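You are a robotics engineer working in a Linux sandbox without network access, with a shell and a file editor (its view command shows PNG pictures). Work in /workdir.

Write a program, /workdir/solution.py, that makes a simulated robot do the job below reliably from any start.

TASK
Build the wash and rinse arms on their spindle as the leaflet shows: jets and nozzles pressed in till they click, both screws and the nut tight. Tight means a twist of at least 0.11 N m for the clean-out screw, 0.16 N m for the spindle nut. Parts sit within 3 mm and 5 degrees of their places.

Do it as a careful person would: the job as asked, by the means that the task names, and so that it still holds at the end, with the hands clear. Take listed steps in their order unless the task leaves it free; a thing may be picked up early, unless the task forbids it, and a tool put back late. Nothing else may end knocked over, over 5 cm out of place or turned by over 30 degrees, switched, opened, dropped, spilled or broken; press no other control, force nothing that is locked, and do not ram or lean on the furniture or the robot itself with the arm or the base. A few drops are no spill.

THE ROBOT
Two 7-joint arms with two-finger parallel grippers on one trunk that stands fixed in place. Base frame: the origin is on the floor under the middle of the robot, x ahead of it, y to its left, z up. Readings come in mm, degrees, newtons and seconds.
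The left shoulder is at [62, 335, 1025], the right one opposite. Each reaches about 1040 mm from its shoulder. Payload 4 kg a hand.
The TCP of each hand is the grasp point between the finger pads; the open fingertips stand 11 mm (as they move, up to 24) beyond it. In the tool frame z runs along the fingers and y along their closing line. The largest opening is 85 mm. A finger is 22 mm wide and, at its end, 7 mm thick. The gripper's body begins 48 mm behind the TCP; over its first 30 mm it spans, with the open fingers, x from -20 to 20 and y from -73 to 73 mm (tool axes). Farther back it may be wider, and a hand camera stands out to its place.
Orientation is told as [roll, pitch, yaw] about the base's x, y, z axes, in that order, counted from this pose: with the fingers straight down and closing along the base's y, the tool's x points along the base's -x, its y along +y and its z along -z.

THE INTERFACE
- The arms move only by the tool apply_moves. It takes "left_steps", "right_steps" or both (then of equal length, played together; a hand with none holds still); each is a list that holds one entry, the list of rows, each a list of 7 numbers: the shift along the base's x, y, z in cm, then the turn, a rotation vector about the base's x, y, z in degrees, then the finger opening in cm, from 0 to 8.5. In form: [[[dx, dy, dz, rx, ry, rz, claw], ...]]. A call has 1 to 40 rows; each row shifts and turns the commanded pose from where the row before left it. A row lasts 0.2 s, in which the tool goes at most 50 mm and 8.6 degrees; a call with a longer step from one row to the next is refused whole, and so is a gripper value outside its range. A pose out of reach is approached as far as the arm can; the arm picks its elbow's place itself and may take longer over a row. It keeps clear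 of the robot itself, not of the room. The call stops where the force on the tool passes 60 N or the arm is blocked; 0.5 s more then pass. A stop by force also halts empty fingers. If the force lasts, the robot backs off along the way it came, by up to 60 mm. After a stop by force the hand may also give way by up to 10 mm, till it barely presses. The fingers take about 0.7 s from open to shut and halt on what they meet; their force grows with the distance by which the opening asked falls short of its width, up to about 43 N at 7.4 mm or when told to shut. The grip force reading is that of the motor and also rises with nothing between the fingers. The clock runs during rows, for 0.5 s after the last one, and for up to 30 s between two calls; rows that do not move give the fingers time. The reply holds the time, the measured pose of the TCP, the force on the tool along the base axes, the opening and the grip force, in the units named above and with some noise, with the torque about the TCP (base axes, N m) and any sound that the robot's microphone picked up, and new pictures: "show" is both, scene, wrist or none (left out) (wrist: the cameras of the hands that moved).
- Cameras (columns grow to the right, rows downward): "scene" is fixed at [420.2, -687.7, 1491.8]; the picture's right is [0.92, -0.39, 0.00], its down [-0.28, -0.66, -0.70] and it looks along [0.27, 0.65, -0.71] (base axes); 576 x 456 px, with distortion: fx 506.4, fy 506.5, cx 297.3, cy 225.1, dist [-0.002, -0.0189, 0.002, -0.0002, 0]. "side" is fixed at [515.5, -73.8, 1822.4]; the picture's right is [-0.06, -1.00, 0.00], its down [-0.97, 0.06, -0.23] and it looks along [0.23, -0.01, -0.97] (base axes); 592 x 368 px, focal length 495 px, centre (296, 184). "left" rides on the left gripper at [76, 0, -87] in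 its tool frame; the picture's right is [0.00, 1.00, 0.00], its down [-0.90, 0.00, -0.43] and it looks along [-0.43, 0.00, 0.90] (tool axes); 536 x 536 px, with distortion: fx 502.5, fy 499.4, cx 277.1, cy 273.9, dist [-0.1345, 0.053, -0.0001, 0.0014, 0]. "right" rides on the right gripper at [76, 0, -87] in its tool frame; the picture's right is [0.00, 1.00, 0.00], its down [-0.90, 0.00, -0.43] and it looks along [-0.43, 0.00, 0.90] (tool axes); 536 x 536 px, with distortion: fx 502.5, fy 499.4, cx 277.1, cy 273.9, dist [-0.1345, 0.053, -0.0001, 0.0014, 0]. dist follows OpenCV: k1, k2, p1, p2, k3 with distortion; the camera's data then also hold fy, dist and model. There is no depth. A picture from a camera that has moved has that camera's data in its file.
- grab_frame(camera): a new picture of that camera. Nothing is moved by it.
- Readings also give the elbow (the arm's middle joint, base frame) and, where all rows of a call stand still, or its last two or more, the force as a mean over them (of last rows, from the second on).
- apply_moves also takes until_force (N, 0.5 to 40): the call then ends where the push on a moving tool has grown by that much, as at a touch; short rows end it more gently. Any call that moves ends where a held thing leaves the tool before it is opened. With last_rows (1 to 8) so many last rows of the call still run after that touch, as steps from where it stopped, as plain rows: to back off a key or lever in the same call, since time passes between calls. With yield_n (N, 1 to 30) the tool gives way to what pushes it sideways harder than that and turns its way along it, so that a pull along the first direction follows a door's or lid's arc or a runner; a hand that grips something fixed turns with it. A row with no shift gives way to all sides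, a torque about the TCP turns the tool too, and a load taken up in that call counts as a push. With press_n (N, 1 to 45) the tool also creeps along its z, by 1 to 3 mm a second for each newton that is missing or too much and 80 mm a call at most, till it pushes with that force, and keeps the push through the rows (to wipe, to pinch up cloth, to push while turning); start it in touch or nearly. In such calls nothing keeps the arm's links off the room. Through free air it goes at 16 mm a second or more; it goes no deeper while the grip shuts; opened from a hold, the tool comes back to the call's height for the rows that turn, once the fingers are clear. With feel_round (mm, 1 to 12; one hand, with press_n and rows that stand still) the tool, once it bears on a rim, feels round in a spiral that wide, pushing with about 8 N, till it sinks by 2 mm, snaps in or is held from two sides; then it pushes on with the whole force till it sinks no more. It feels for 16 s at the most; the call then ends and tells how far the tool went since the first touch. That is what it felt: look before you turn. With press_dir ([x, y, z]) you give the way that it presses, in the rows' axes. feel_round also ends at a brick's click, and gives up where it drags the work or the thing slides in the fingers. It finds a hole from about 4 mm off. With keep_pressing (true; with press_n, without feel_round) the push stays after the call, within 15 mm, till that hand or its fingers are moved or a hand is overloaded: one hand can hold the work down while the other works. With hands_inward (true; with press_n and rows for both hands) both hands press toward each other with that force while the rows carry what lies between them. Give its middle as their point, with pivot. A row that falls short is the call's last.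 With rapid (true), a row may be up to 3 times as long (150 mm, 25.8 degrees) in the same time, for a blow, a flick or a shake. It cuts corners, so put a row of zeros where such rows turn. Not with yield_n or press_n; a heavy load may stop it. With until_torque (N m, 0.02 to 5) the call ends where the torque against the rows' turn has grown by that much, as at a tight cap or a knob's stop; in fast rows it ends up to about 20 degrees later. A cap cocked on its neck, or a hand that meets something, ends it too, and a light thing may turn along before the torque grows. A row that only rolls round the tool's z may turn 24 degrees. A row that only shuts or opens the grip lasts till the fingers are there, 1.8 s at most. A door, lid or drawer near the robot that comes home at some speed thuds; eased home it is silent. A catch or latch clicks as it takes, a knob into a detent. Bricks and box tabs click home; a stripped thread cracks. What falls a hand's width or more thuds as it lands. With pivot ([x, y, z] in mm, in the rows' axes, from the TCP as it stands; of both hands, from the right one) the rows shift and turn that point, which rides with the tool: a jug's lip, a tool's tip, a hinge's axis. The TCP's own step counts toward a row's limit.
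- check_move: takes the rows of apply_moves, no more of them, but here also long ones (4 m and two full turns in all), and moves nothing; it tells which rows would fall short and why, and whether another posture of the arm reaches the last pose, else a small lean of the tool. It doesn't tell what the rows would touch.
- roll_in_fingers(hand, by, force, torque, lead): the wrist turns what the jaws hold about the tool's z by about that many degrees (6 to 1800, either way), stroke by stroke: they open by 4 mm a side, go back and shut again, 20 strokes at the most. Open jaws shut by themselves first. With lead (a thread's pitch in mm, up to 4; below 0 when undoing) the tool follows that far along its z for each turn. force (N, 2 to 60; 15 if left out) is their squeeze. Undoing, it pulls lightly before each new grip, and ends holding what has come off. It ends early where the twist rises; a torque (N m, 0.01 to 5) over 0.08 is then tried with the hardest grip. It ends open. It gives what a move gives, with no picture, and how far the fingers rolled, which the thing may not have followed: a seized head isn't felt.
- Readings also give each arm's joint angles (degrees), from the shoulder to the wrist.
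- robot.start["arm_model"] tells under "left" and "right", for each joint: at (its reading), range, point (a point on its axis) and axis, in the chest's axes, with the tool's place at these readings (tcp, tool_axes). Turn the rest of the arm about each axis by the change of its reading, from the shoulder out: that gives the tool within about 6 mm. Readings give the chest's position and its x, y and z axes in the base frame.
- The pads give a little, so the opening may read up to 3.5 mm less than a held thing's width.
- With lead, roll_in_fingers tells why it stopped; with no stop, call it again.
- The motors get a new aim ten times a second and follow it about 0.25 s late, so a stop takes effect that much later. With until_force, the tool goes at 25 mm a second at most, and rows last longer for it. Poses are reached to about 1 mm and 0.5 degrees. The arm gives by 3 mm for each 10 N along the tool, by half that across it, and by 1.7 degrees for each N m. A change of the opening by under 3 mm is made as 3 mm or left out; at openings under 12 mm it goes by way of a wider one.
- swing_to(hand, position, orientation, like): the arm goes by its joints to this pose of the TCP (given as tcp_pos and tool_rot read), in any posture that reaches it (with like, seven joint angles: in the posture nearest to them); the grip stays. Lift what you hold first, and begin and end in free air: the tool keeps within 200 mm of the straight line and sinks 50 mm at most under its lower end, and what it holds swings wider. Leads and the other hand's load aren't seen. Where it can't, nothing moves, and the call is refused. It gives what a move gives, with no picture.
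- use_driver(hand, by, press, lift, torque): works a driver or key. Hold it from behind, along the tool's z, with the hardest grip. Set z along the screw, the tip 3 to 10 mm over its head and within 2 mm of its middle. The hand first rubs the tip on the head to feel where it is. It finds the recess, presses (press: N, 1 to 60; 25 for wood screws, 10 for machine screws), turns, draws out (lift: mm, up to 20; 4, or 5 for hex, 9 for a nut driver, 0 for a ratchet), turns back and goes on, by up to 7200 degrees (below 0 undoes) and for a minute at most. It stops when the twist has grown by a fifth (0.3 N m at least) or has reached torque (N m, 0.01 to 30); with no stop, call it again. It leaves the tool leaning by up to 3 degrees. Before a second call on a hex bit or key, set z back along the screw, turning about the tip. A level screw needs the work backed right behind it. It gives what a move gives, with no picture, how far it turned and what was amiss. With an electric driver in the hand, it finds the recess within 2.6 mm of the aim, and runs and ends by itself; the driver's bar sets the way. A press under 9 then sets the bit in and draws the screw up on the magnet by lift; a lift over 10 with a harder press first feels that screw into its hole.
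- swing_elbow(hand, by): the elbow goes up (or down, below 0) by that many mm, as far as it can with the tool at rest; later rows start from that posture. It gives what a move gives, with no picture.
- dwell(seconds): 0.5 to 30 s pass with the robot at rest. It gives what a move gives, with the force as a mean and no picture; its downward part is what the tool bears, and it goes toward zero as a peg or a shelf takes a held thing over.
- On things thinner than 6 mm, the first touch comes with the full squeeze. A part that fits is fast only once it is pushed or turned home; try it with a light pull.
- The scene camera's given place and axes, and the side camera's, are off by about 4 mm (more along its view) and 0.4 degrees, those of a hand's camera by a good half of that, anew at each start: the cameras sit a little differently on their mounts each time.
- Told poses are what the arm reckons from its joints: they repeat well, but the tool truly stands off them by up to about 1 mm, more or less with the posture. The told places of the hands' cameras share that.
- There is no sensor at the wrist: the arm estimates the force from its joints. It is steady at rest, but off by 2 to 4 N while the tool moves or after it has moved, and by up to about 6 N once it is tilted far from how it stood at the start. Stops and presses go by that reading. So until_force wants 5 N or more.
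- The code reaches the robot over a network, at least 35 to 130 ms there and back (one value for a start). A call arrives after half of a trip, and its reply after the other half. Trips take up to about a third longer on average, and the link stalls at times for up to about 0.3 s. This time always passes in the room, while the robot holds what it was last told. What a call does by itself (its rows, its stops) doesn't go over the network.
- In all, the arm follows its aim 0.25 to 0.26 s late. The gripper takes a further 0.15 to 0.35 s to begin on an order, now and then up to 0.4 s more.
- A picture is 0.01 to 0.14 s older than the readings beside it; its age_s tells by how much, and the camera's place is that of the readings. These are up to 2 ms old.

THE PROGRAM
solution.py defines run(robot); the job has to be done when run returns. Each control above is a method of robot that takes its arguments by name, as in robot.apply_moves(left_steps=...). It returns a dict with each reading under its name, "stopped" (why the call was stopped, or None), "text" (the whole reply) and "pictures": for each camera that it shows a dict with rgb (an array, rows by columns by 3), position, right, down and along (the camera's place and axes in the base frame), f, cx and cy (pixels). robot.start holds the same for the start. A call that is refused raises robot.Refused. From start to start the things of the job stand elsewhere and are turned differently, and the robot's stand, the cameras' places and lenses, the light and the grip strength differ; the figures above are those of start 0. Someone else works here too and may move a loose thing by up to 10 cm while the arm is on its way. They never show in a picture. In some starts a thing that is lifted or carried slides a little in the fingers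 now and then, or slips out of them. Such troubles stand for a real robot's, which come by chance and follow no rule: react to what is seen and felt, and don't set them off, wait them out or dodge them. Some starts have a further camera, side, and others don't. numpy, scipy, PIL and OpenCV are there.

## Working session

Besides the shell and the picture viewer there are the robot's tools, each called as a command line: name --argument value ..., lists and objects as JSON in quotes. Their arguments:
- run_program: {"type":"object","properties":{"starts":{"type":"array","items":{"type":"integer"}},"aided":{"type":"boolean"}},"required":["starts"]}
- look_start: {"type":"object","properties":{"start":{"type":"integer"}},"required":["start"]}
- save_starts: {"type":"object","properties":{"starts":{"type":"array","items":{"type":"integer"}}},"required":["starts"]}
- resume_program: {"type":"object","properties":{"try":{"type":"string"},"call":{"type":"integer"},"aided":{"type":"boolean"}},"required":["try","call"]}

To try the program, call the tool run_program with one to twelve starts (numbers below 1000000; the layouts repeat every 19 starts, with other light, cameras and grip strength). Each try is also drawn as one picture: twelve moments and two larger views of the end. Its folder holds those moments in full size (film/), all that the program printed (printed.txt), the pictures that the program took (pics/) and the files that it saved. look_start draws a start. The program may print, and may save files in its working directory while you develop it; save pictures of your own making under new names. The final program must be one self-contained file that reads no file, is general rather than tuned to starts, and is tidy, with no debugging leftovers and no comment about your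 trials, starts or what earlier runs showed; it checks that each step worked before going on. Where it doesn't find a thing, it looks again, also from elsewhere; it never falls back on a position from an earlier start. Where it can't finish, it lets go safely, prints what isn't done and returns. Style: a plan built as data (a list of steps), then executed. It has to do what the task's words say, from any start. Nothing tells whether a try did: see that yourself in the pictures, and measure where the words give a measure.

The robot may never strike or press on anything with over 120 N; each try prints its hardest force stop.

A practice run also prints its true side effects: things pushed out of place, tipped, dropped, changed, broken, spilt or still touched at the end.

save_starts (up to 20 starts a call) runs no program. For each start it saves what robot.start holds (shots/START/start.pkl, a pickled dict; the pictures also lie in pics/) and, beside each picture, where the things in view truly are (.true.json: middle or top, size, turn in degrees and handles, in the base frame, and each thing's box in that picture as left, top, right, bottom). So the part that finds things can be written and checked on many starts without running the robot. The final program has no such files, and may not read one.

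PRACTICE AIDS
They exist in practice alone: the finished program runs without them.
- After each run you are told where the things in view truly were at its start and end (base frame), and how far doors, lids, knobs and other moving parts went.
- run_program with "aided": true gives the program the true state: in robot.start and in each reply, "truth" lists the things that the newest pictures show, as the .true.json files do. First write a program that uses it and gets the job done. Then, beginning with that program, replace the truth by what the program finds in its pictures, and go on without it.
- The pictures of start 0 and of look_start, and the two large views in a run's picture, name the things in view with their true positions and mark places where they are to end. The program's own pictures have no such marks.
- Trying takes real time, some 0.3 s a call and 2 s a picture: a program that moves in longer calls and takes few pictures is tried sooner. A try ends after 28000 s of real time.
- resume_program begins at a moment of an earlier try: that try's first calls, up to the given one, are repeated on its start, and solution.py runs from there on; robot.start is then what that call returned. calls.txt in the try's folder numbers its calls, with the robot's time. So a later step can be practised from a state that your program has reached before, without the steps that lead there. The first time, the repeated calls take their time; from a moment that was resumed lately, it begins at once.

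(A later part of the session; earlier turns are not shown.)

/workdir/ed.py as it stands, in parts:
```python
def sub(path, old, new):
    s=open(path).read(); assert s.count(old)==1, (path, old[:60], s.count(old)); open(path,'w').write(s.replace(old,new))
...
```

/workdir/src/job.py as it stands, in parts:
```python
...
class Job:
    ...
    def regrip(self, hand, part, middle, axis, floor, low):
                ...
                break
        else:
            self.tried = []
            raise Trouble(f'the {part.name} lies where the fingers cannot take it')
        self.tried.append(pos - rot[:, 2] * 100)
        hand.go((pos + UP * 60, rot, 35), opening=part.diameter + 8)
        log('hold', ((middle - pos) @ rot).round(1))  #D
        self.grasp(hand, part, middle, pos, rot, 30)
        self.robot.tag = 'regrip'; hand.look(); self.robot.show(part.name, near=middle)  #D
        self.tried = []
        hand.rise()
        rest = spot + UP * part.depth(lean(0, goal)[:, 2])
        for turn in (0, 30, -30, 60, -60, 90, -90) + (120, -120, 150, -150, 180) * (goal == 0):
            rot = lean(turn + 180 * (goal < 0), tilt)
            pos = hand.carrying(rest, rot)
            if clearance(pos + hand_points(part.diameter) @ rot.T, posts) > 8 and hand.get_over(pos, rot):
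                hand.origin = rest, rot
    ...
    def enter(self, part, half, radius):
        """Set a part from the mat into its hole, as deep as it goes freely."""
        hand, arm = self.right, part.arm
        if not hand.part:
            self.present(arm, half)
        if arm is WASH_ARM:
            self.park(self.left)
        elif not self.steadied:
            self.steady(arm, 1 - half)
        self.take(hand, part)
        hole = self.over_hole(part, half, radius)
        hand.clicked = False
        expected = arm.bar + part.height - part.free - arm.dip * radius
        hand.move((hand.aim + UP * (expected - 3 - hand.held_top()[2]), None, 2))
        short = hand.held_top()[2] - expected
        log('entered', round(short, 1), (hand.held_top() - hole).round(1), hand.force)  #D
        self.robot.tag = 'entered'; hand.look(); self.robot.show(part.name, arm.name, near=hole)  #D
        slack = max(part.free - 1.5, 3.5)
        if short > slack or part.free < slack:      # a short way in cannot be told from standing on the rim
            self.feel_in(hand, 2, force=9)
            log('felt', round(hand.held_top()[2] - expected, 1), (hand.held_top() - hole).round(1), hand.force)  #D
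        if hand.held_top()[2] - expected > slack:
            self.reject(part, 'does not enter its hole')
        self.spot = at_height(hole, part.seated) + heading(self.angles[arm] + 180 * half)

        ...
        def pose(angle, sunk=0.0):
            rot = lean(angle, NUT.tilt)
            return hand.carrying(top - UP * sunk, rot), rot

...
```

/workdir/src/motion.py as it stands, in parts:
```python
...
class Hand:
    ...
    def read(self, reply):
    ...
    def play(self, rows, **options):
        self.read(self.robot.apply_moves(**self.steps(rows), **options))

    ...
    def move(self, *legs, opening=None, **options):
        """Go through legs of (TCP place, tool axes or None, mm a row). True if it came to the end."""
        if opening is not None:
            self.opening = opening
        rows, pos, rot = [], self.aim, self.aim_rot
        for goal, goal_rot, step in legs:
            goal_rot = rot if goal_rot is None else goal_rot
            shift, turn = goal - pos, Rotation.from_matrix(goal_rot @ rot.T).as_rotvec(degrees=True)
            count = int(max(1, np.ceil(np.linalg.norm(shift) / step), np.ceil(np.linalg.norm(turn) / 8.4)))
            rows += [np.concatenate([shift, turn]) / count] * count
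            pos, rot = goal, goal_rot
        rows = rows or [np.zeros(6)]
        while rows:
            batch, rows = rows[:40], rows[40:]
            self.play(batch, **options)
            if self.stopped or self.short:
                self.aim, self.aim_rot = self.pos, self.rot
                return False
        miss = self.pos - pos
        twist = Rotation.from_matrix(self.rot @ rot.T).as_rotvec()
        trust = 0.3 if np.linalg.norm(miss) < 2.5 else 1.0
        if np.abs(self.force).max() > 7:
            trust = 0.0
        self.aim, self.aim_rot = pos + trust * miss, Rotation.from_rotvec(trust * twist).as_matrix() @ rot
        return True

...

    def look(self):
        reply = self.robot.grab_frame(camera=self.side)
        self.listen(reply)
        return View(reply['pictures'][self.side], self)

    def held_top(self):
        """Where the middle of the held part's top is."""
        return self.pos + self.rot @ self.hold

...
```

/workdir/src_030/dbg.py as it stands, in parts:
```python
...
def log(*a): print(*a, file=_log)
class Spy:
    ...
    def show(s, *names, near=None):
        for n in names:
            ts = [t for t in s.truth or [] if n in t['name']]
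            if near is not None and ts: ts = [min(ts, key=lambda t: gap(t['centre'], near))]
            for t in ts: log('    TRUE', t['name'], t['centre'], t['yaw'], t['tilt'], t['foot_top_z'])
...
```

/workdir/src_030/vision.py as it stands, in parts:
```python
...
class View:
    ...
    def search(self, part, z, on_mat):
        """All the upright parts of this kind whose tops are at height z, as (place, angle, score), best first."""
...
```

```bash
cd /workdir && cat src/vision.py src/parts.py src/dbg.py build.py ed.py lg.py
```

```text
# ---------------------------------------------------------------- seeing

# Hue and its spread, least and most saturation, darkest and lightest value (the table's is 1).
TINTS = {'red': (0, 22, 0.4, 1, 0.1, 9), 'brass': (38, 25, 0.22, 1, 0.1, 9), 'green': (135, 40, 0.15, 1, 0.1, 9),
         'blue': (214, 20, 0.18, 1, 0.1, 9), 'black': (0, 180, 0, 0.24, 0, 0.75), 'pale': (0, 180, 0, 0.2, 0.55, 9),
         'purple': (270, 28, 0.18, 1, 0.1, 9)}


def circle(diameter, z=0.0, x=0.0, count=32):
    """Edge marks of a level circle: rows of a point and the direction across the edge."""
    angles = np.linspace(0, 2 * np.pi, count, endpoint=False)
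    across = np.column_stack([np.cos(angles), np.sin(angles), 0 * angles])
    return np.hstack([across * diameter / 2 + [x, 0, z], across])


def line(start, end, across, count):
    """Edge marks of a straight edge."""
    return np.hstack([np.linspace(start, end, count), np.tile(across, (count, 1))])


def turned(marks, rot):
    return np.hstack([marks[:, :3] @ rot.T, marks[:, 3:] @ rot.T])


def spin(angle):
    return Rotation.from_euler('z', angle, degrees=True).as_matrix()


class View:
    """A picture of a hand's camera, with the hand's pose at that moment."""

    def __init__(self, picture, hand):
        self.rgb = picture['rgb'].astype(np.float32)
        self.tcp, self.rot, self.width = hand.pos, hand.rot, hand.width
        self.load = (hand.held_top(), hand.part.diameter / 2) if hand.part else None
        self.eye = np.array(picture['position'], float) + hand.rot @ hand.camera_shift
        self.axes = np.array([picture['right'], picture['down'], picture['along']], float)
        self.lens = np.array([[picture['f'], 0, picture['cx']], [0, picture.get('fy', picture['f']), picture['cy']], [0, 0, 1]])
        self.dist = np.array(picture.get('dist', [0] * 5), float)
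        self.tones = np.log(self.rgb + 25)

    def project(self, points):
        local = (points - self.eye).astype(np.float32) @ self.axes.T.astype(np.float32)
        depth = np.maximum(local[..., 2], 1)
        x, y = np.clip(local[..., 0] / depth, -1, 1), np.clip(local[..., 1] / depth, -1, 1)
        k1, k2, p1, p2, k3 = (float(k) for k in self.dist)
        square = x * x + y * y
        gain = 1 + square * (k1 + square * (k2 + square * k3))
        column = x * gain + 2 * p1 * x * y + p2 * (square + 2 * x * x)
        row = y * gain + 2 * p2 * x * y + p1 * (square + 2 * y * y)
        (fx, _, cx), (_, fy, cy) = self.lens[:2].tolist()
        return column * fx + cx, row * fy + cy

    def on_level(self, pixels, z):
        """Where the rays through these pixels meet the height z."""
        flat = cv2.undistortPoints(np.array(pixels, float).reshape(-1, 1, 2), self.lens, self.dist)[:, 0]
        rays = np.column_stack([flat, np.ones(len(flat))]) @ self.axes
        return self.eye + rays * ((z - self.eye[2]) / rays[:, 2:])

    def sample(self, image, points):
        return cv2.remap(image, *self.project(points), cv2.INTER_LINEAR, borderMode=cv2.BORDER_REPLICATE)

    def in_sight(self, points):
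        """Which points lie in the picture, and not behind the fingers or what they hold."""
        column, row = self.project(points)
        seen = (column > 3) & (row > 3) & (column < self.rgb.shape[1] - 4) & (row < self.rgb.shape[0] - 4)
        eye, local = (self.eye - self.tcp) @ self.rot, (points - self.tcp) @ self.rot
        for x in (12.0, 6.0, 0.0, -6.0, -12.0):
            part = (x - eye[0]) / np.minimum(local[..., 0] - eye[0], -1e-3)
            crossing = eye + part[..., None] * (local - eye)
            behind = finger_end(self.width) + 1 - crossing[..., 2]
            aside = np.abs(crossing[..., 1]) - self.width / 2
            seen &= ~((part < 1.02) & (behind > 0) & (aside > -1.0) & (aside < 9 + behind))
        if self.load:
            top, radius = self.load
            crossing = self.eye + (points - self.eye) * (top[2] - self.eye[2]) / (points[..., 2:] - self.eye[2])
            seen &= (points[..., 2] > top[2] - 8) | (np.linalg.norm(crossing - top, axis=-1) > radius + 1)
        return seen

    def edge_scores(self, marks, places, angle, width):
        """How well the marks, turned by angle and set at each of the places, lie on edges: 0 to 1."""
        marks = turned(marks, spin(angle))
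        pixel = np.linalg.norm(places.mean(axis=0) - self.eye) / self.lens[0, 0]
        width = max(width, 0.8 * pixel)
        tones = cv2.GaussianBlur(self.tones, (0, 0), max(0.6, 0.5 * width / pixel))
        scores = []
        for batch in np.array_split(places, len(places) // 4000 + 1):
            points = batch[:, None] + marks[:, :3]
            step = self.sample(tones, points + width * marks[:, 3:]) - self.sample(tones, points - width * marks[:, 3:])
            contrast = np.sqrt((step ** 2).sum(axis=2))
            scores.append((contrast / (contrast + 0.4)).mean(axis=1))
        return np.concatenate(scores)

    def fit(self, marks, place, angle=0.0, reach=4.0, swing=0.0, rise=0.0, step=0.7, hide=True):
        """Shift and turn the marks till they lie on the picture's edges. Gives the place, the angle and a score."""
        place = np.array(place, float)
        if hide:
            marks = marks[self.in_sight(place + marks[:, :3] @ spin(angle).T)]
        if len(marks) < 12:
            return place, angle, 0.0
        degrees = np.degrees(1 / np.linalg.norm(marks[:, :2], axis=1).max())
        spans = np.array([reach, reach, rise, swing / degrees])
        while True:
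            x, y, z, turns = (step * np.arange(-count, count + 1) for count in np.ceil(spans / step))
            places = place + grid(x, y, z)
            angles = angle + turns * degrees
            scores = np.array([self.edge_scores(marks, places, a, step) for a in angles])
            best = np.unravel_index(scores.argmax(), scores.shape)
            place, angle = places[best[1]], angles[best[0]]
            if step < 0.1:
                return place, float(angle), float(scores.max())
            spans, step = np.minimum(spans, 1.2 * step), step * 0.4

    def tinted(self, tint, points):
        """Which of these points show the named colour."""
        hsv = cv2.cvtColor(self.rgb / 255, cv2.COLOR_RGB2HSV)
        greys = self.rgb[(hsv[..., 1] < 0.2) & (hsv[..., 2] > np.median(hsv[..., 2]) * 0.8)]
        white = np.median(greys, axis=0) if len(greys) > 500 else np.full(3, 190, np.float32)
        hue, saturation, value = cv2.split(cv2.cvtColor(self.rgb / white, cv2.COLOR_RGB2HSV))
        middle, spread, least, most, darkest, lightest = TINTS[tint]
        match = (np.abs(wrap(hue - middle)) <= spread) & (saturation >= least) & (saturation * value <= most * (value + 0.1))
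        match = (match & (value >= darkest) & (value <= lightest)).astype(np.float32)
        flat = points.reshape(-1, points.shape[-2], 3)
        samples = [self.sample(match, batch) for batch in np.array_split(flat, len(flat) // 20000 + 1)]
        return np.concatenate(samples).reshape(points.shape[:-1]) > 0.5

    def search(self, part, z, on_mat):
        """All the upright parts of this kind whose tops are at height z, as (place, angle, score), best first."""
        offsets = np.arange(-230, 231, 1.5)
        places = self.on_level([self.lens[:2, 2]], z)[0] + grid(offsets, offsets)
        places = places[self.in_sight(places)]
        if len(places):
            places = places[self.tinted(part.tint, places[:, None] + part.face).mean(axis=1) >= part.share]
        if len(places) and on_mat:
            border = circle(part.diameter + 18, MAT - z, count=16)[:, :3]
            places = places[self.tinted('purple', places[:, None] + border).mean(axis=1) >= 0.3]
        if not len(places):
            return []
        scores, found = self.edge_scores(part.rims, places, 0, 1.2), []
        for _ in range(12):
            place = places[scores.argmax()]
            if scores.max() < 0.15:
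                break
            scores[np.linalg.norm(places - place, axis=1) < 24] = 0
            if part.outline is None:
                found.append(self.fit(part.rims, place, reach=1.5))
            elif len(found) < 4:
                place, angle, _ = self.fit(part.marks, place, reach=1.5, swing=90, step=1.5)
                found.append(self.fit(part.marks, place, angle, reach=1.5, swing=1))
        return sorted((item for item in found if item[2] >= part.clear), key=lambda item: -item[2])

    def blobs(self, part, known):
        """Places low over the table where something of this part's colour and size shows, apart from the known ones."""
        offsets, z = np.arange(-260, 261, 1.5), TABLE + 6 + part.diameter / 2
        places = (self.on_level([self.lens[:2, 2]], z)[0] + grid(offsets, offsets)).reshape(len(offsets), -1, 3)
        shown = self.tinted(part.tint, places)
        for point, radius in known:
            shown &= np.linalg.norm(places - self.eye - (point - self.eye) * (z - self.eye[2]) / (point[2] - self.eye[2]), axis=-1) > radius
        size = part.diameter / 1.5
        shown = cv2.morphologyEx(shown * 1.0, cv2.MORPH_CLOSE, cv2.getStructuringElement(cv2.MORPH_ELLIPSE, (7, 7)))   # over glints
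        strength = cv2.GaussianBlur(shown, (0, 0), 0.3 * size) - cv2.GaussianBlur(shown, (0, 0), size)
        peaks = (strength == cv2.dilate(strength, np.ones((int(1.5 * size),) * 2))) & (strength > part.blob) & self.in_sight(places)
        return [place for place in places[peaks] if self.fit(circle(part.diameter), place, reach=part.diameter / 5, step=1.0)[2] > 0.2]

    def foreground(self):
        """How surely each pixel shows something other than the ground round it or a shadow on that: 0 to 1."""
        ground = cv2.medianBlur(self.rgb.astype(np.uint8), 91).astype(np.float32) + 1
        shade = np.clip(self.rgb.sum(axis=2, keepdims=True) / ground.sum(axis=2, keepdims=True), 0.55, 1.1)
        change = cv2.GaussianBlur(self.tones - np.log(ground * shade + 25), (0, 0), 0.7)
        return np.clip(np.linalg.norm(change, axis=2) / 0.2 - 0.6, 0, 1)


def locate(views, part, place):
    """Fit a round part, lying any way, to several pictures. Gives the middle of its head, its axis and an edge score."""
    masks = [view.foreground() for view in views]
    size = part.diameter / 16

    def best(axis, places, width):
        edges = cover = 0
        for view, mask in zip(views, masks):
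            toward = unit(view.eye - place)
            edges = edges + view.edge_scores(part.sketch(axis, toward), places, 0, width)
            cover = cover + (view.sample(mask, places[:, None] + part.shadow(axis, toward)) - 0.6).sum(axis=1) / 60
        scores = edges + cover * part.contrast
        return scores.max(), places[scores.argmax()], axis, edges[scores.argmax()] / len(views)

    def refine(found):
        for step in (1.0, 0.6, 0.35, 0.2):
            _, middle, axis, _ = found
            side = unit(np.cross(axis, [0.1, 0.01, 1]))
            places = middle + grid(*[step * size * np.arange(-2, 3)] * 3)
            found = max((best(unit(axis + 0.16 * step * (a * side + b * np.cross(axis, side))), places, 0.8 * step * size)
                         for a in (-1, 0, 1) for b in (-1, 0, 1)), key=lambda item: item[0])
        return found

    axes = [lean(turn, tilt)[:, 2] for tilt in np.arange(0, 91 if part.two_sided else 181, 22.5)
            for turn in np.linspace(0, 360, int(16 * np.sin(np.radians(tilt))) + 1, endpoint=False)]
    shifts = grid(*[np.arange(-3, 4) * 1.7 * size] * 2, np.arange(0, 19, 3.0))
    rough = sorted((best(axis, at_height(place, TABLE + part.depth(axis)) + shifts, 1.2 * size) for axis in axes), key=lambda item: -item[0])
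    starts = []
    for found in rough:
        if all(found[2] @ start[2] < 0.8 for start in starts):
            starts.append(found)
    return max(map(refine, starts[:3]), key=lambda item: item[0])[1:]


def pad_marks(width):
    """The outlines of both finger pads, in the tool's axes."""
    end, marks = finger_end(width), []
    for side in (-1, 1):
        face, back = side * width / 2, side * (width / 2 + 1.4)
        marks += [line([-7, face, end], [7, face, end], [0, 1, 0], 14),
                  line([-10.7, face, end - 4], [-10.7, face, end - 16], [0, 1, 0], 10),
                  line([11, back, end - 4], [11, back, end - 30], [0, 1, 0], 14),
                  line([9.6, face, end - 1.4], [9.6, back, end - 1.4], [0.7, 0, 0.7], 6)]
    return np.vstack(marks)


# ---------------------------------------------------------------- the kit

def bar_marks(length, width, z, hub, holes):
    """Edge marks of an arm's bar along x, with its holes given as (radius, diameter)."""
    marks = []
    for end in (-1, 1):
        marks += [line([end * (hub / 2 + 6), side * width / 2, z], [end * (length / 2 - 3), side * width / 2, z], [0, 1, 0], 16)
                  for side in (-1, 1)]
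        marks += [line([end * length / 2, -width / 3, z], [end * length / 2, width / 3, z], [1, 0, 0], 4)]
        marks += [circle(diameter, z, end * radius, 8) for radius, diameter in holes]
    return np.vstack(marks)


def plate_marks(length, width, z):
    marks = []
    for side in (-1, 1):
        marks += [line([16 - length / 2, side * width / 2, z], [length / 2 - 16, side * width / 2, z], [0, 1, 0], 30),
                  line([side * length / 2, 16 - width / 2, z], [side * length / 2, width / 2 - 16, z], [1, 0, 0], 22)]
    return np.vstack(marks)


class Part:
    """One kind of part. Depths count down from its top.

    top: the height of its top where it lies ready; seated: the same once it is fitted.
    rims: (diameter, depth) of the round edges that show from above; face: diameters at which its tint shows,
    on at least this share of the points; clear: the least score of a find.
    grip: how deep the fingers take it; tilt: how far the hand leans meanwhile.
    profile: (depth, diameter) at the corners of its side; bore: the same for its hole's mouth.
    An axis points from the top to the foot, and such places count from the middle of the head.
    """

    def __init__(self, name, tint, diameter, height, top, seated, rims, face, grip=0.0, tilt=35,
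                 share=0.6, clear=0.33, outline=None, profile=None, bore=(0, 0), **more):
        self.name, self.tint, self.diameter, self.height, self.top, self.seated = name, tint, diameter, height, top, seated
        self.rims = np.vstack([circle(size, -depth) for size, depth in rims])
        self.face = np.vstack([circle(size, count=10)[:, :3] for size in face])
        self.grip, self.tilt, self.share, self.clear, self.outline = grip, tilt, share, clear, outline
        self.marks = self.rims if outline is None else np.vstack([self.rims, outline])
        self.profile, self.bore = np.array(profile or [(0, diameter), (height, diameter)], float), bore
        self.middle = self.profile[self.profile[:, 1] == diameter, 0].mean()
        self.two_sided = profile is None and bore[0] == 0
        self.blob = 0.15 if self.two_sided else 0.3
        self.contrast = {'brass': 1.0, 'black': 0.1, 'pale': 0.1}.get(tint, 0.4)
        self.__dict__.update(more)

    def depth(self, axis):
        """How far its lowest point lies under the middle of its head."""
        return float(np.max((self.middle - self.profile[:, 0]) * axis[2] + self.profile[:, 1] / 2 * np.hypot(*axis[:2])))

    def contains(self, axis, points):
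        along = points @ axis
        radius = np.linalg.norm(points - along[..., None] * axis, axis=-1)
        inside = radius < np.interp(along + self.middle, self.profile[:, 0], self.profile[:, 1] / 2, 0, 0) - 0.05
        return inside & (radius > self.two_sided * self.bore[1] / 2)

    def sketch(self, axis, toward):
        """Marks on the edges that show to an eye in that direction."""
        side = unit(np.cross(axis, toward + 1e-4))
        points, tangents = [], []
        for depth, diameter in [*self.profile, self.bore]:
            angles = np.linspace(0, 2 * np.pi, int(30 * diameter / self.diameter), endpoint=False)[:, None]
            outward = np.cos(angles) * side + np.sin(angles) * np.cross(axis, side)
            points.append(axis * (depth - self.middle) + outward * diameter / 2)
            tangents.append(np.cross(axis, outward))
        depths = np.arange(1, self.height, self.diameter / 12)[:, None]
        for way in (-0.5, 0.5):
            points.append(axis * (depths - self.middle) + way * side * np.interp(depths, *self.profile.T))
            tangents.append(axis + 0 * depths)
        points, tangents = np.vstack(points), np.vstack(tangents)
        hidden = self.contains(axis, points[:, None] + np.outer([0.5, 1.5, 3, 5, 8, 12, 17], toward)).any(axis=1)
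        return np.hstack([points, unit(np.cross(tangents, toward))])[~hidden]

    def shadow(self, axis, toward):
        """Points that fill its outline for an eye in that direction."""
        steps = np.arange(-12, 13) * self.diameter / 10
        side = unit(np.cross(toward, [0, 1, 0]))
        points = grid(steps, steps) @ np.array([side, np.cross(toward, side), toward])
        return points[self.contains(axis, points[:, None] + np.outer(steps, toward)).any(axis=1)]


TABLE, MAT = 740, 748
SPINDLE_TIP = 900
TIP_MARKS = np.vstack([circle(8), circle(9.8, -1), circle(13.4, -16), circle(16, -17)])

STAND = Part('spindle stand', 'pale', 52, 46, 786, 786, [(52, 0), (64, 30)], [100], clear=0.27,
             outline=plate_marks(178, 128, -36))
THRUST_WASHER = Part('thrust washer', 'red', 42, 9, 757, 795, [(41.8, 0), (19, 0)], [30], grip=7.5, bore=(0, 19))
BUSH = Part('bearing bush', 'brass', 24, 34, 782, 829, [(23.6, 0.5), (17.6, 1)], [21], grip=20, share=0.3, bore=(0, 17.6))
SPACER = Part('arm spacer', 'black', 28, 22, 770, 851, [(27.8, 0), (18.8, 0)], [23.5], grip=16, bore=(0, 18.8))
TOP_WASHER = Part('top washer', 'green', 30, 8, 756, 883, [(29.6, 0), (19, 0)], [24.5], grip=6.5, bore=(0, 19))
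NUT = Part('spindle nut', 'pale', 34, 24, 772, 908, [(32, 0)], [8, 18, 28], grip=15, share=0.9, bore=(24, 11), pitch=1.5)
WASH_ARM = Part('wash arm', 'pale', 44, 33, 781, 828, [(43.8, 0), (27.4, 0)], [36], grip=13, skew=25, bar=823, breadth=30, dip=0.065,
                outline=bar_marks(280, 30, -5, 44, [(44, 11), (72, 11), (100, 11), (126, 16)]))
RINSE_ARM = Part('rinse arm', 'pale', 32, 24, 772, 875, [(31.6, 0), (16.6, 1.5)], [26], grip=16, skew=15, bar=872, breadth=18, dip=0.015,
                 outline=bar_marks(250, 18, -3, 32, [(58, 8), (112, 8)]))
SCREW = Part('clean-out screw', 'black', 26, 33, 781, 843, [(24, 0), (26, 1.5)], [8, 18], grip=14, tilt=15, share=0.9, clear=0.2,
             profile=[(0, 24), (1.5, 26), (24, 26), (24, 14), (32, 14), (33, 12)],
             arm=WASH_ARM, free=7, hole=np.vstack([circle(16.5), circle(14.5, -1)]), pitch=2.0)
JET = Part('wash jet', 'blue', 16, 21, 769, 834, [(3.2, 0), (12, 0), (16, 2)], [8, 13], grip=9.5, tilt=25, clear=0.27,
           profile=[(0, 12), (2, 16), (13, 16), (13, 9), (19.5, 9), (21, 6.5)], bore=(0, 3.2),
           arm=WASH_ARM, free=9, hole=np.vstack([circle(11.5), circle(9.5, -1)]))
NOZZLE = Part('rinse nozzle', 'brass', 14, 20, 768, 884, [(3.2, 0), (10, 0), (13.8, 3)], [7, 12], grip=10.5, tilt=20, share=0.15,
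              profile=[(0, 10), (2.5, 14), (14, 14), (14, 6), (19, 6), (20, 4.5)], bore=(0, 3.2),
              arm=RINSE_ARM, free=2, hole=np.vstack([circle(8.5), circle(7.3, -0.6)]))

KITS = {'left': (THRUST_WASHER, BUSH, WASH_ARM, SPACER, RINSE_ARM, TOP_WASHER, NUT), 'right': (SCREW, JET, NOZZLE)}


# ---------------------------------------------------------------- standing a part up

def at_rest(part, middle, axis, floor):
    """A measured pose, made exact if it shows the part standing or lying on the floor."""
    exact = lean(bearing(axis), 90 * round(np.degrees(np.arccos(-axis[2])) / 90))[:, 2]
    if axis @ exact > 0.98 and abs(middle[2] - part.depth(exact) - floor) < 3.5:
        middle, axis = at_height(middle, floor + part.depth(exact)), exact
    return middle, -axis if part.two_sided and axis @ [-0.1, 0, 1] > 0 else axis


def regrips(hand, part, middle, axis, floor, posts):
    """The ways to take a part across its head and set it down upright or, failing that, on its side.

    Each is (cost, TCP place, tool axes, the hand's tilt at setting down, the part's tilt then).
    """
    end, points, found = finger_end(part.diameter), hand_points(part.diameter), []
    holds = grid(np.arange(-9, 9.1, 0.5), [0], end - np.arange(-2, 7.1, 0.5))
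    head = np.linspace(-1, 1, 9) * (part.middle - part.profile[part.profile[:, 1] == part.diameter, 0].min())
    posts = posts[(np.linalg.norm(posts[:, :2] - middle[:2], axis=1) < 4 * (posts[:, 2] - TABLE)) | (posts[:, 2] > 800)]

    def above(rot, height):
        """For which holds the hand stays off a floor this far under the middle of the head."""
        return height + (points @ rot[2]).min() - holds @ rot[2] > 0.6

    for azimuth, tilt in grid(bearing(axis) + np.arange(0, 360, 15), np.arange(5, 65, 5))[:, :2]:
        z = lean(azimuth, tilt)[:, 2]
        across = unit(np.cross(axis, z) + 1e-3 * heading(azimuth + 90))
        for y in (across, -across) if abs(across[2]) < 0.3 else ():
            rot = np.column_stack([np.cross(y, z), y, z])
            places, slant = middle - holds @ rot.T, np.degrees(np.arctan2(axis @ rot[:, 0], axis @ z))
            touch = holds[:, None] + np.outer(head, axis @ rot)
            bite = np.clip(np.minimum(11 - np.abs(touch[..., 0]), end - touch[..., 2]), 0, 6).mean(axis=1)
            fine = (bite > 1.2) & (rot[2, 0] > -0.66) & above(rot, middle[2] - floor) & hand.reaches(places, rot)
            for goal in (0, 90, -90, 115, -115):
                after = wrap(goal - slant)
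                picks = np.flatnonzero(fine & above(lean(0, after), part.depth(lean(0, goal)[:, 2])))
                if len(picks) and -40 <= after <= 62:
                    picks = picks[np.argsort(-bite[picks])][::len(picks) // 16 + 1]
                    costs = (2 * np.maximum(3 - clearance(places[picks, None] + points @ rot.T, posts), 0) + 8 / bite[picks]
                             + 15 * abs(y[2]) + abs(goal) / 9 + max(-after, 0) / 20 + (1 - rot[0, 0]) / 2)
                    found.append((costs.min(), places[picks[costs.argmin()]], rot, after, goal))
    return found



# ---- development only
import pickle, time, json
_log = open('log.txt', 'w', buffering=1)
def log(*a): print(*a, file=_log)
class Spy:
    def __init__(s, robot):
        s._r = robot; s.start = robot.start; s.Refused = robot.Refused; s.n = 0; s.tag = ''; s.t0 = time.time(); s.truth = robot.start.get('truth'); s.last = robot.start; s.known = {}
        s.note(s.truth)
    def note(s, truth):
        for t in truth or []: s.known[t['name']] = t
    def __getattr__(s, name):
        def f(**kw):
            r = getattr(s._r, name)(**kw); s.n += 1
            if r.get('truth') is not None: s.truth = r['truth']; s.note(s.truth)
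            if name != 'grab_frame' and name != 'check_move': s.last = r
            sides = [kw['hand']] if 'hand' in kw else [k[:-6] for k in kw if k.endswith('_steps')]
            opt = {k: (np.round(v, 1).tolist() if not isinstance(v, (str, float, int)) else v) for k, v in kw.items() if not k.endswith('_steps') and k not in ('hand', 'show', 'like')}
            rows = [len(kw[k][0]) for k in kw if k.endswith('_steps')]
            skip = ('joint angles', 'elbow', 'chest', 'tcp_pos', 'tool_rot', 'ft_force', 'torque:', 'grip_width', 'gripper_force', 'clock', 'joints allow', 'mean force', 'stopped', 'stops so far')
            if name not in ('grab_frame', 'check_move'):
                for h in sides:
                    log(f" {s.n} {h[0]} {name[:4] if name != 'apply_moves' else rows[0]} {opt or ''} {r[h+'_tcp_pos']} {r[h+'_tool_rot']} F{r[h+'_ft_force']} Tz{r[h+'_torque'][2]} w{r[h+'_grip_width']} t{r['clock']}/{time.time()-s.t0:.0f}",
                          '|'.join(l[:120] for l in r['text'].split('\n') if not any(k in l[:32] for k in skip)), ('STOP ' + r['stopped'][-70:][:50] if 'as much as was asked' not in r['stopped'] else 'TOUCH') if r['stopped'] else '')
            for cam, p in (r.get('pictures') or {}).items():
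                q = dict(p); q['png'] = cv2.imencode('.png', q.pop('rgb')[..., ::-1])[1].tobytes()
                q['state'] = {k: v for k, v in s.last.items() if k not in ('pictures', 'truth', 'arm_model')}; q['truth'] = r.get('truth'); q['cam'] = cam
                pickle.dump(q, open(f'p{s.n:03d}_{cam[0]}_{s.tag}.pkl', 'wb'))
            return r
        return f
    def show(s, *names, near=None):
        for n in names:
            ts = [t for t in s.truth or [] if n in t['name']]
            if near is not None and ts: ts = [min(ts, key=lambda t: gap(t['centre'], near))]
            for t in ts: log('    TRUE', t['name'], t['centre'], t['yaw'], t['tilt'], t['foot_top_z'])
    def restore(s, job):
        job.spindle, job.plate = np.array(STATE['spindle']), STATE['plate']
        job.angles = {a: STATE['angles'][a.name] for a in (WASH_ARM, RINSE_ARM) if a.name in STATE['angles']}
        for h, d in zip((job.left, job.right), STATE['hands']):
            h.aim, h.aim_rot, h.camera_shift, h.hold = (np.array(d[k]) for k in ('aim', 'aim_rot', 'camera_shift', 'hold'))
            h.opening = d['opening']; h.part = next((p for p in globals().values() if isinstance(p, Part) and p.name == d['part']), None)
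        s.n = STATE['n']
        job.steadied, job.spot = STATE.get('steadied', False), None if STATE.get('spot') is None else np.array(STATE['spot'])
        for h, d in zip((job.left, job.right), STATE['hands']):
            h.clicked = d.get('clicked', False); h.origin = tuple(np.array(o) for o in d['origin']) if d.get('origin') else h.origin; h.others = [np.array(o) for o in d.get('others', [])]; h.seats = [o for o in d.get('seats', []) if len(o) == 4]; h.astray = next((p for p in globals().values() if isinstance(p, Part) and p.name == d.get('astray')), None)
    def save(s, job, label, **extra):
        state = dict(n=s.n, steadied=job.steadied, spot=None if job.spot is None else job.spot.tolist(), spindle=None if job.spindle is None else job.spindle.tolist(), plate=job.plate, angles={a.name: float(v) for a, v in job.angles.items()},
                     hands=[dict({k: getattr(h, k).tolist() for k in ('aim', 'aim_rot', 'camera_shift', 'hold')}, opening=float(h.opening), clicked=bool(h.clicked), origin=h.origin and [o.tolist() for o in h.origin], part=h.part and h.part.name, others=[o.tolist() for o in h.others], seats=np.array(h.seats).tolist(), astray=h.astray and h.astray.name) for h in (job.left, job.right)],
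                     **{k: np.array(v).tolist() for k, v in extra.items()})
        json.dump(state, open(f'state{label}.json', 'w'))
    def skip(s, job, number, name):
        fresh = s.start['clock'] < 1
        if (number < FIRST and not fresh) or number > LAST + 1: return True
        if number == FIRST and STATE and not fresh: s.restore(job)
        s.save(job, f'{number:02d}')
        log(f'=== {number} {name} call {s.n} t={s.last["clock"]}')
        return number > LAST
"""python build.py dev [first last [run]] | final"""
import sys,json,re
src=lambda n: open(f'src/{n}.py').read()
body=src('motion')+src('vision')+src('parts')
if sys.argv[1]=='dev':
    first,last=(int(a) for a in sys.argv[2:4]) if len(sys.argv)>2 else (0,99)
    state=json.load(open(f'runs/{sys.argv[4]}/state{first:02d}.json')) if len(sys.argv)>4 else None
    text=body+f'FIRST, LAST, STATE = {first}, {last}, {state!r}\n'+src('dbg')+src('job')
    if state: print('resume at call',state['n'])
elif sys.argv[1]=='exp':
    state=json.load(open(f'runs/{sys.argv[3]}/state{sys.argv[4]}.json')) if len(sys.argv)>3 else None
    text=body+f'FIRST, LAST, STATE = 0, 99, {state!r}\n'+src('dbg')+src('job')+'\n'+src(sys.argv[2])+'''

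def run(robot):
    robot = Spy(robot); job = Job(robot); STATE and robot.restore(job); experiment(robot, job)
'''
    if state: print('resume at call',state['n'])
else:
    text=''.join(l for l in (body+src('job')).splitlines(True) if not l.rstrip().endswith('#D'))
compile(text,'solution.py','exec'); open('solution.py','w').write(text)
def sub(path, old, new):
    s=open(path).read(); assert s.count(old)==1, (path, old[:60], s.count(old)); open(path,'w').write(s.replace(old,new))
def between(path, a, b, new):
    s=open(path).read(); i=s.index(a); j=s.index(b,i) if b else len(s); open(path,'w').write(s[:i]+new+s[j:])
M,W,P,J,D=(f'src/{n}.py' for n in ('motion','vision','parts','job','dbg'))
import sys,re
"""lg.py run [from step] [to step] [all]"""
run=sys.argv[1]; a=int(sys.argv[2]) if len(sys.argv)>2 else 0; b=int(sys.argv[3]) if len(sys.argv)>3 else 99; full=len(sys.argv)>4
step=0
for l in open(f'runs/{run}/log.txt'):
    if l.startswith('==='): step=int(l.split()[1])
    if not a<=step<=b: continue
    if re.match(r' \d+ [lr] ',l) and not full and not any(k in l for k in ('STOP','TOUCH','heard','roll','reach')): continue
    l=re.sub(r'np\.float64\(([^)]*)\)',r'\1',l); l=re.sub(r'array\(([^)]*)\)',r'\1',l); l=re.sub(r'(\.\d\d)\d+',r'\1',l); l=re.sub(r' +',' ',l).replace(', ',',').replace("'",'')
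    print(l.rstrip()[:230])
```

```bash
cd /workdir && ls runs | tail -30 | tr '\n' ' '; echo; python - <<'E'
import glob,re,collections
st=collections.defaultdict(list)
for f in sorted(glob.glob('runs/0[234]*/log.txt')):
    if not re.search(r'runs/(028|029|030|042)',f): continue
    step=None;last=None
    for l in open(f):
        if l.startswith('==='): step=int(l.split()[1])
        if l.startswith('entered'):
            k='screw' if step<12 else 'jet' if step<18 else 'noz'
            st[k].append([float(l.split()[1])]); last=st[k][-1]
        if l.startswith('felt'): last.append(float(l.split()[1]))
for k,v in st.items(): print(k,len(v),sorted(v))
E
```

```text
029_start219 030_start300 030_start301 030_start302 030_start303 030_start304 030_start305 030_start306 030_start307 031_start307 032_start307 033_start307 034_start307 035_start307 036_start307 037_start307 038_start305 039_start305 040_start305 041_start305 042_start300 042_start305 042_start306 042_start307 042_start308 042_start309 042_start310 042_start311 043_start300 044_start300 
screw 28 [[-0.5], [-0.2], [-0.2], [0.0], [0.1], [0.2], [0.3], [0.4], [0.4], [0.5], [0.5], [0.7], [0.7], [0.8], [0.8], [1.0], [1.0], [1.0], [1.2], [1.3], [1.3], [1.4], [1.4], [1.5], [1.6], [1.7], [2.0], [2.4]]
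jet 82 [[-1.5], [-1.0], [-1.0], [-0.8], [-0.8], [-0.7], [-0.7], [-0.6], [-0.6], [-0.6], [-0.5], [-0.5], [-0.1], [-0.0], [-0.0], [0.1], [0.1], [0.1], [0.2], [0.4], [0.4], [0.4], [0.5], [0.6], [0.7], [0.7], [0.8], [0.9], [0.9], [0.9], [1.0], [1.0], [1.0], [1.0], [1.0], [1.0], [1.1], [1.1], [1.1], [1.1], [1.2], [1.3], [1.3], [1.4], [1.6], [1.6], [1.7], [1.7], [1.7], [1.7], [1.7], [1.8], [1.8], [1.8], [1.8], [1.9], [1.9], [2.0], [2.0], [2.0], [2.0], [2.1], [2.2], [2.2], [2.2], [2.2], [2.4], [2.4], [2.6], [2.8], [2.9], [3.9], [4.0], [4.5], [4.7], [5.2], [5.7], [5.9], [6.0], [6.5], [7.3], [8.1, 2.7]]
noz 51 [[-1.0, -4.7], [-1.0, -4.4], [-0.2, -6.4], [0.2, -5.5], [0.2, -5.0], [0.3, -5.0], [0.3, -4.1], [0.4, -3.8], [0.4, -3.2], [0.4, -2.9], [0.4, -2.1], [0.5, -5.3], [0.6, -4.7], [0.6, -3.9], [0.6, -3.9], [0.6, -1.9], [0.8, -2.9], [0.8, -2.6], [0.9, -5.0], [0.9, -3.9], [0.9, -2.9], [1.0, -4.9], [1.0, -4.2], [1.0, -3.6], [1.0, -2.4], [1.0, -1.6], [1.1, -5.9], [1.1, -4.3], [1.1, -3.0], [1.2, -4.2], [1.2, -1.5], [1.5, -1.4], [1.5, -0.7], [1.6, -3.6], [1.6, -1.7], [1.7, -3.9], [1.8, -4.5], [1.9, -2.9], [1.9, -1.9], [1.9, -0.5], [2.0, -4.1], [2.0, -1.8], [2.1, -3.0], [2.2, -2.6], [2.2, -0.1], [2.3, -3.9], [2.3, -1.5], [2.5, -2.0], [2.5, -1.5], [2.6, -3.1], [2.8, -0.9]]
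```

```bash
cd /workdir && cp -r src src_042 && python - <<'E'
from ed import *
sub(M,'''    def look(self):
        reply = self.robot.grab_frame(camera=self.side)
''','''    def look(self):
        """Take a picture, after a still row that brings the hand to rest and gives its pose."""
        self.move()
        reply = self.robot.grab_frame(camera=self.side)
''')
sub(M,'''        miss = self.pos - pos
        twist =''','''        loaded = np.abs(self.force).max() > 7
        if np.linalg.norm(self.pos - pos) > 2.5 and not loaded:     # the arm may still be on its way
            self.play([np.zeros(6)])
        miss = self.pos - pos
        twist =''')
sub(M,'''        trust = 0.3 if np.linalg.norm(miss) < 2.5 else 1.0
        if np.abs(self.force).max() > 7:
            trust = 0.0
''','''        trust = 0.0 if loaded else 0.3 if np.linalg.norm(miss) < 2.5 else 1.0
''')
sub(J,'''        slack = max(part.free - 1.5, 3.5)
        if short > slack or part.free < slack:      # a short way in cannot be told from standing on the rim
''','''        if short > 4 or part.free < 4:      # a short way in cannot be told from standing on the rim
''')
sub(J,'''        if hand.held_top()[2] - expected > slack:
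''','''        if hand.held_top()[2] - expected > max(part.free - 2.5, 3.5):
''')
s=open(J).read()
import re
s=s.replace("; hand.look(); self.robot.show(","; self.robot.grab_frame(camera=hand.side); self.robot.show(")
open(J,'w').write(s)
E
grep -n "grab_frame" src/job.py; python build.py dev; python - <<'E'
import glob,re
# how often did moves end with the hand still on its way?
E
```

```text
290:        self.robot.tag = 'regrip'; self.robot.grab_frame(camera=hand.side); self.robot.show(part.name, near=middle)  #D
490:        self.robot.tag = 'entered'; self.robot.grab_frame(camera=hand.side); self.robot.show(part.name, arm.name, near=hole)  #D
550:            self.robot.tag = 'pressed'; self.robot.grab_frame(camera=hand.side); self.robot.show(part.name, part.arm.name, near=spot)  #D
559:        self.robot.tag = 'done'; self.robot.grab_frame(camera=hand.side); self.robot.show(part.name, part.arm.name, near=spot)  #D
602:        self.robot.tag = 'stood'; self.robot.grab_frame(camera=hand.side); self.robot.show(SCREW.name, WASH_ARM.name, near=self.spot)  #D
```

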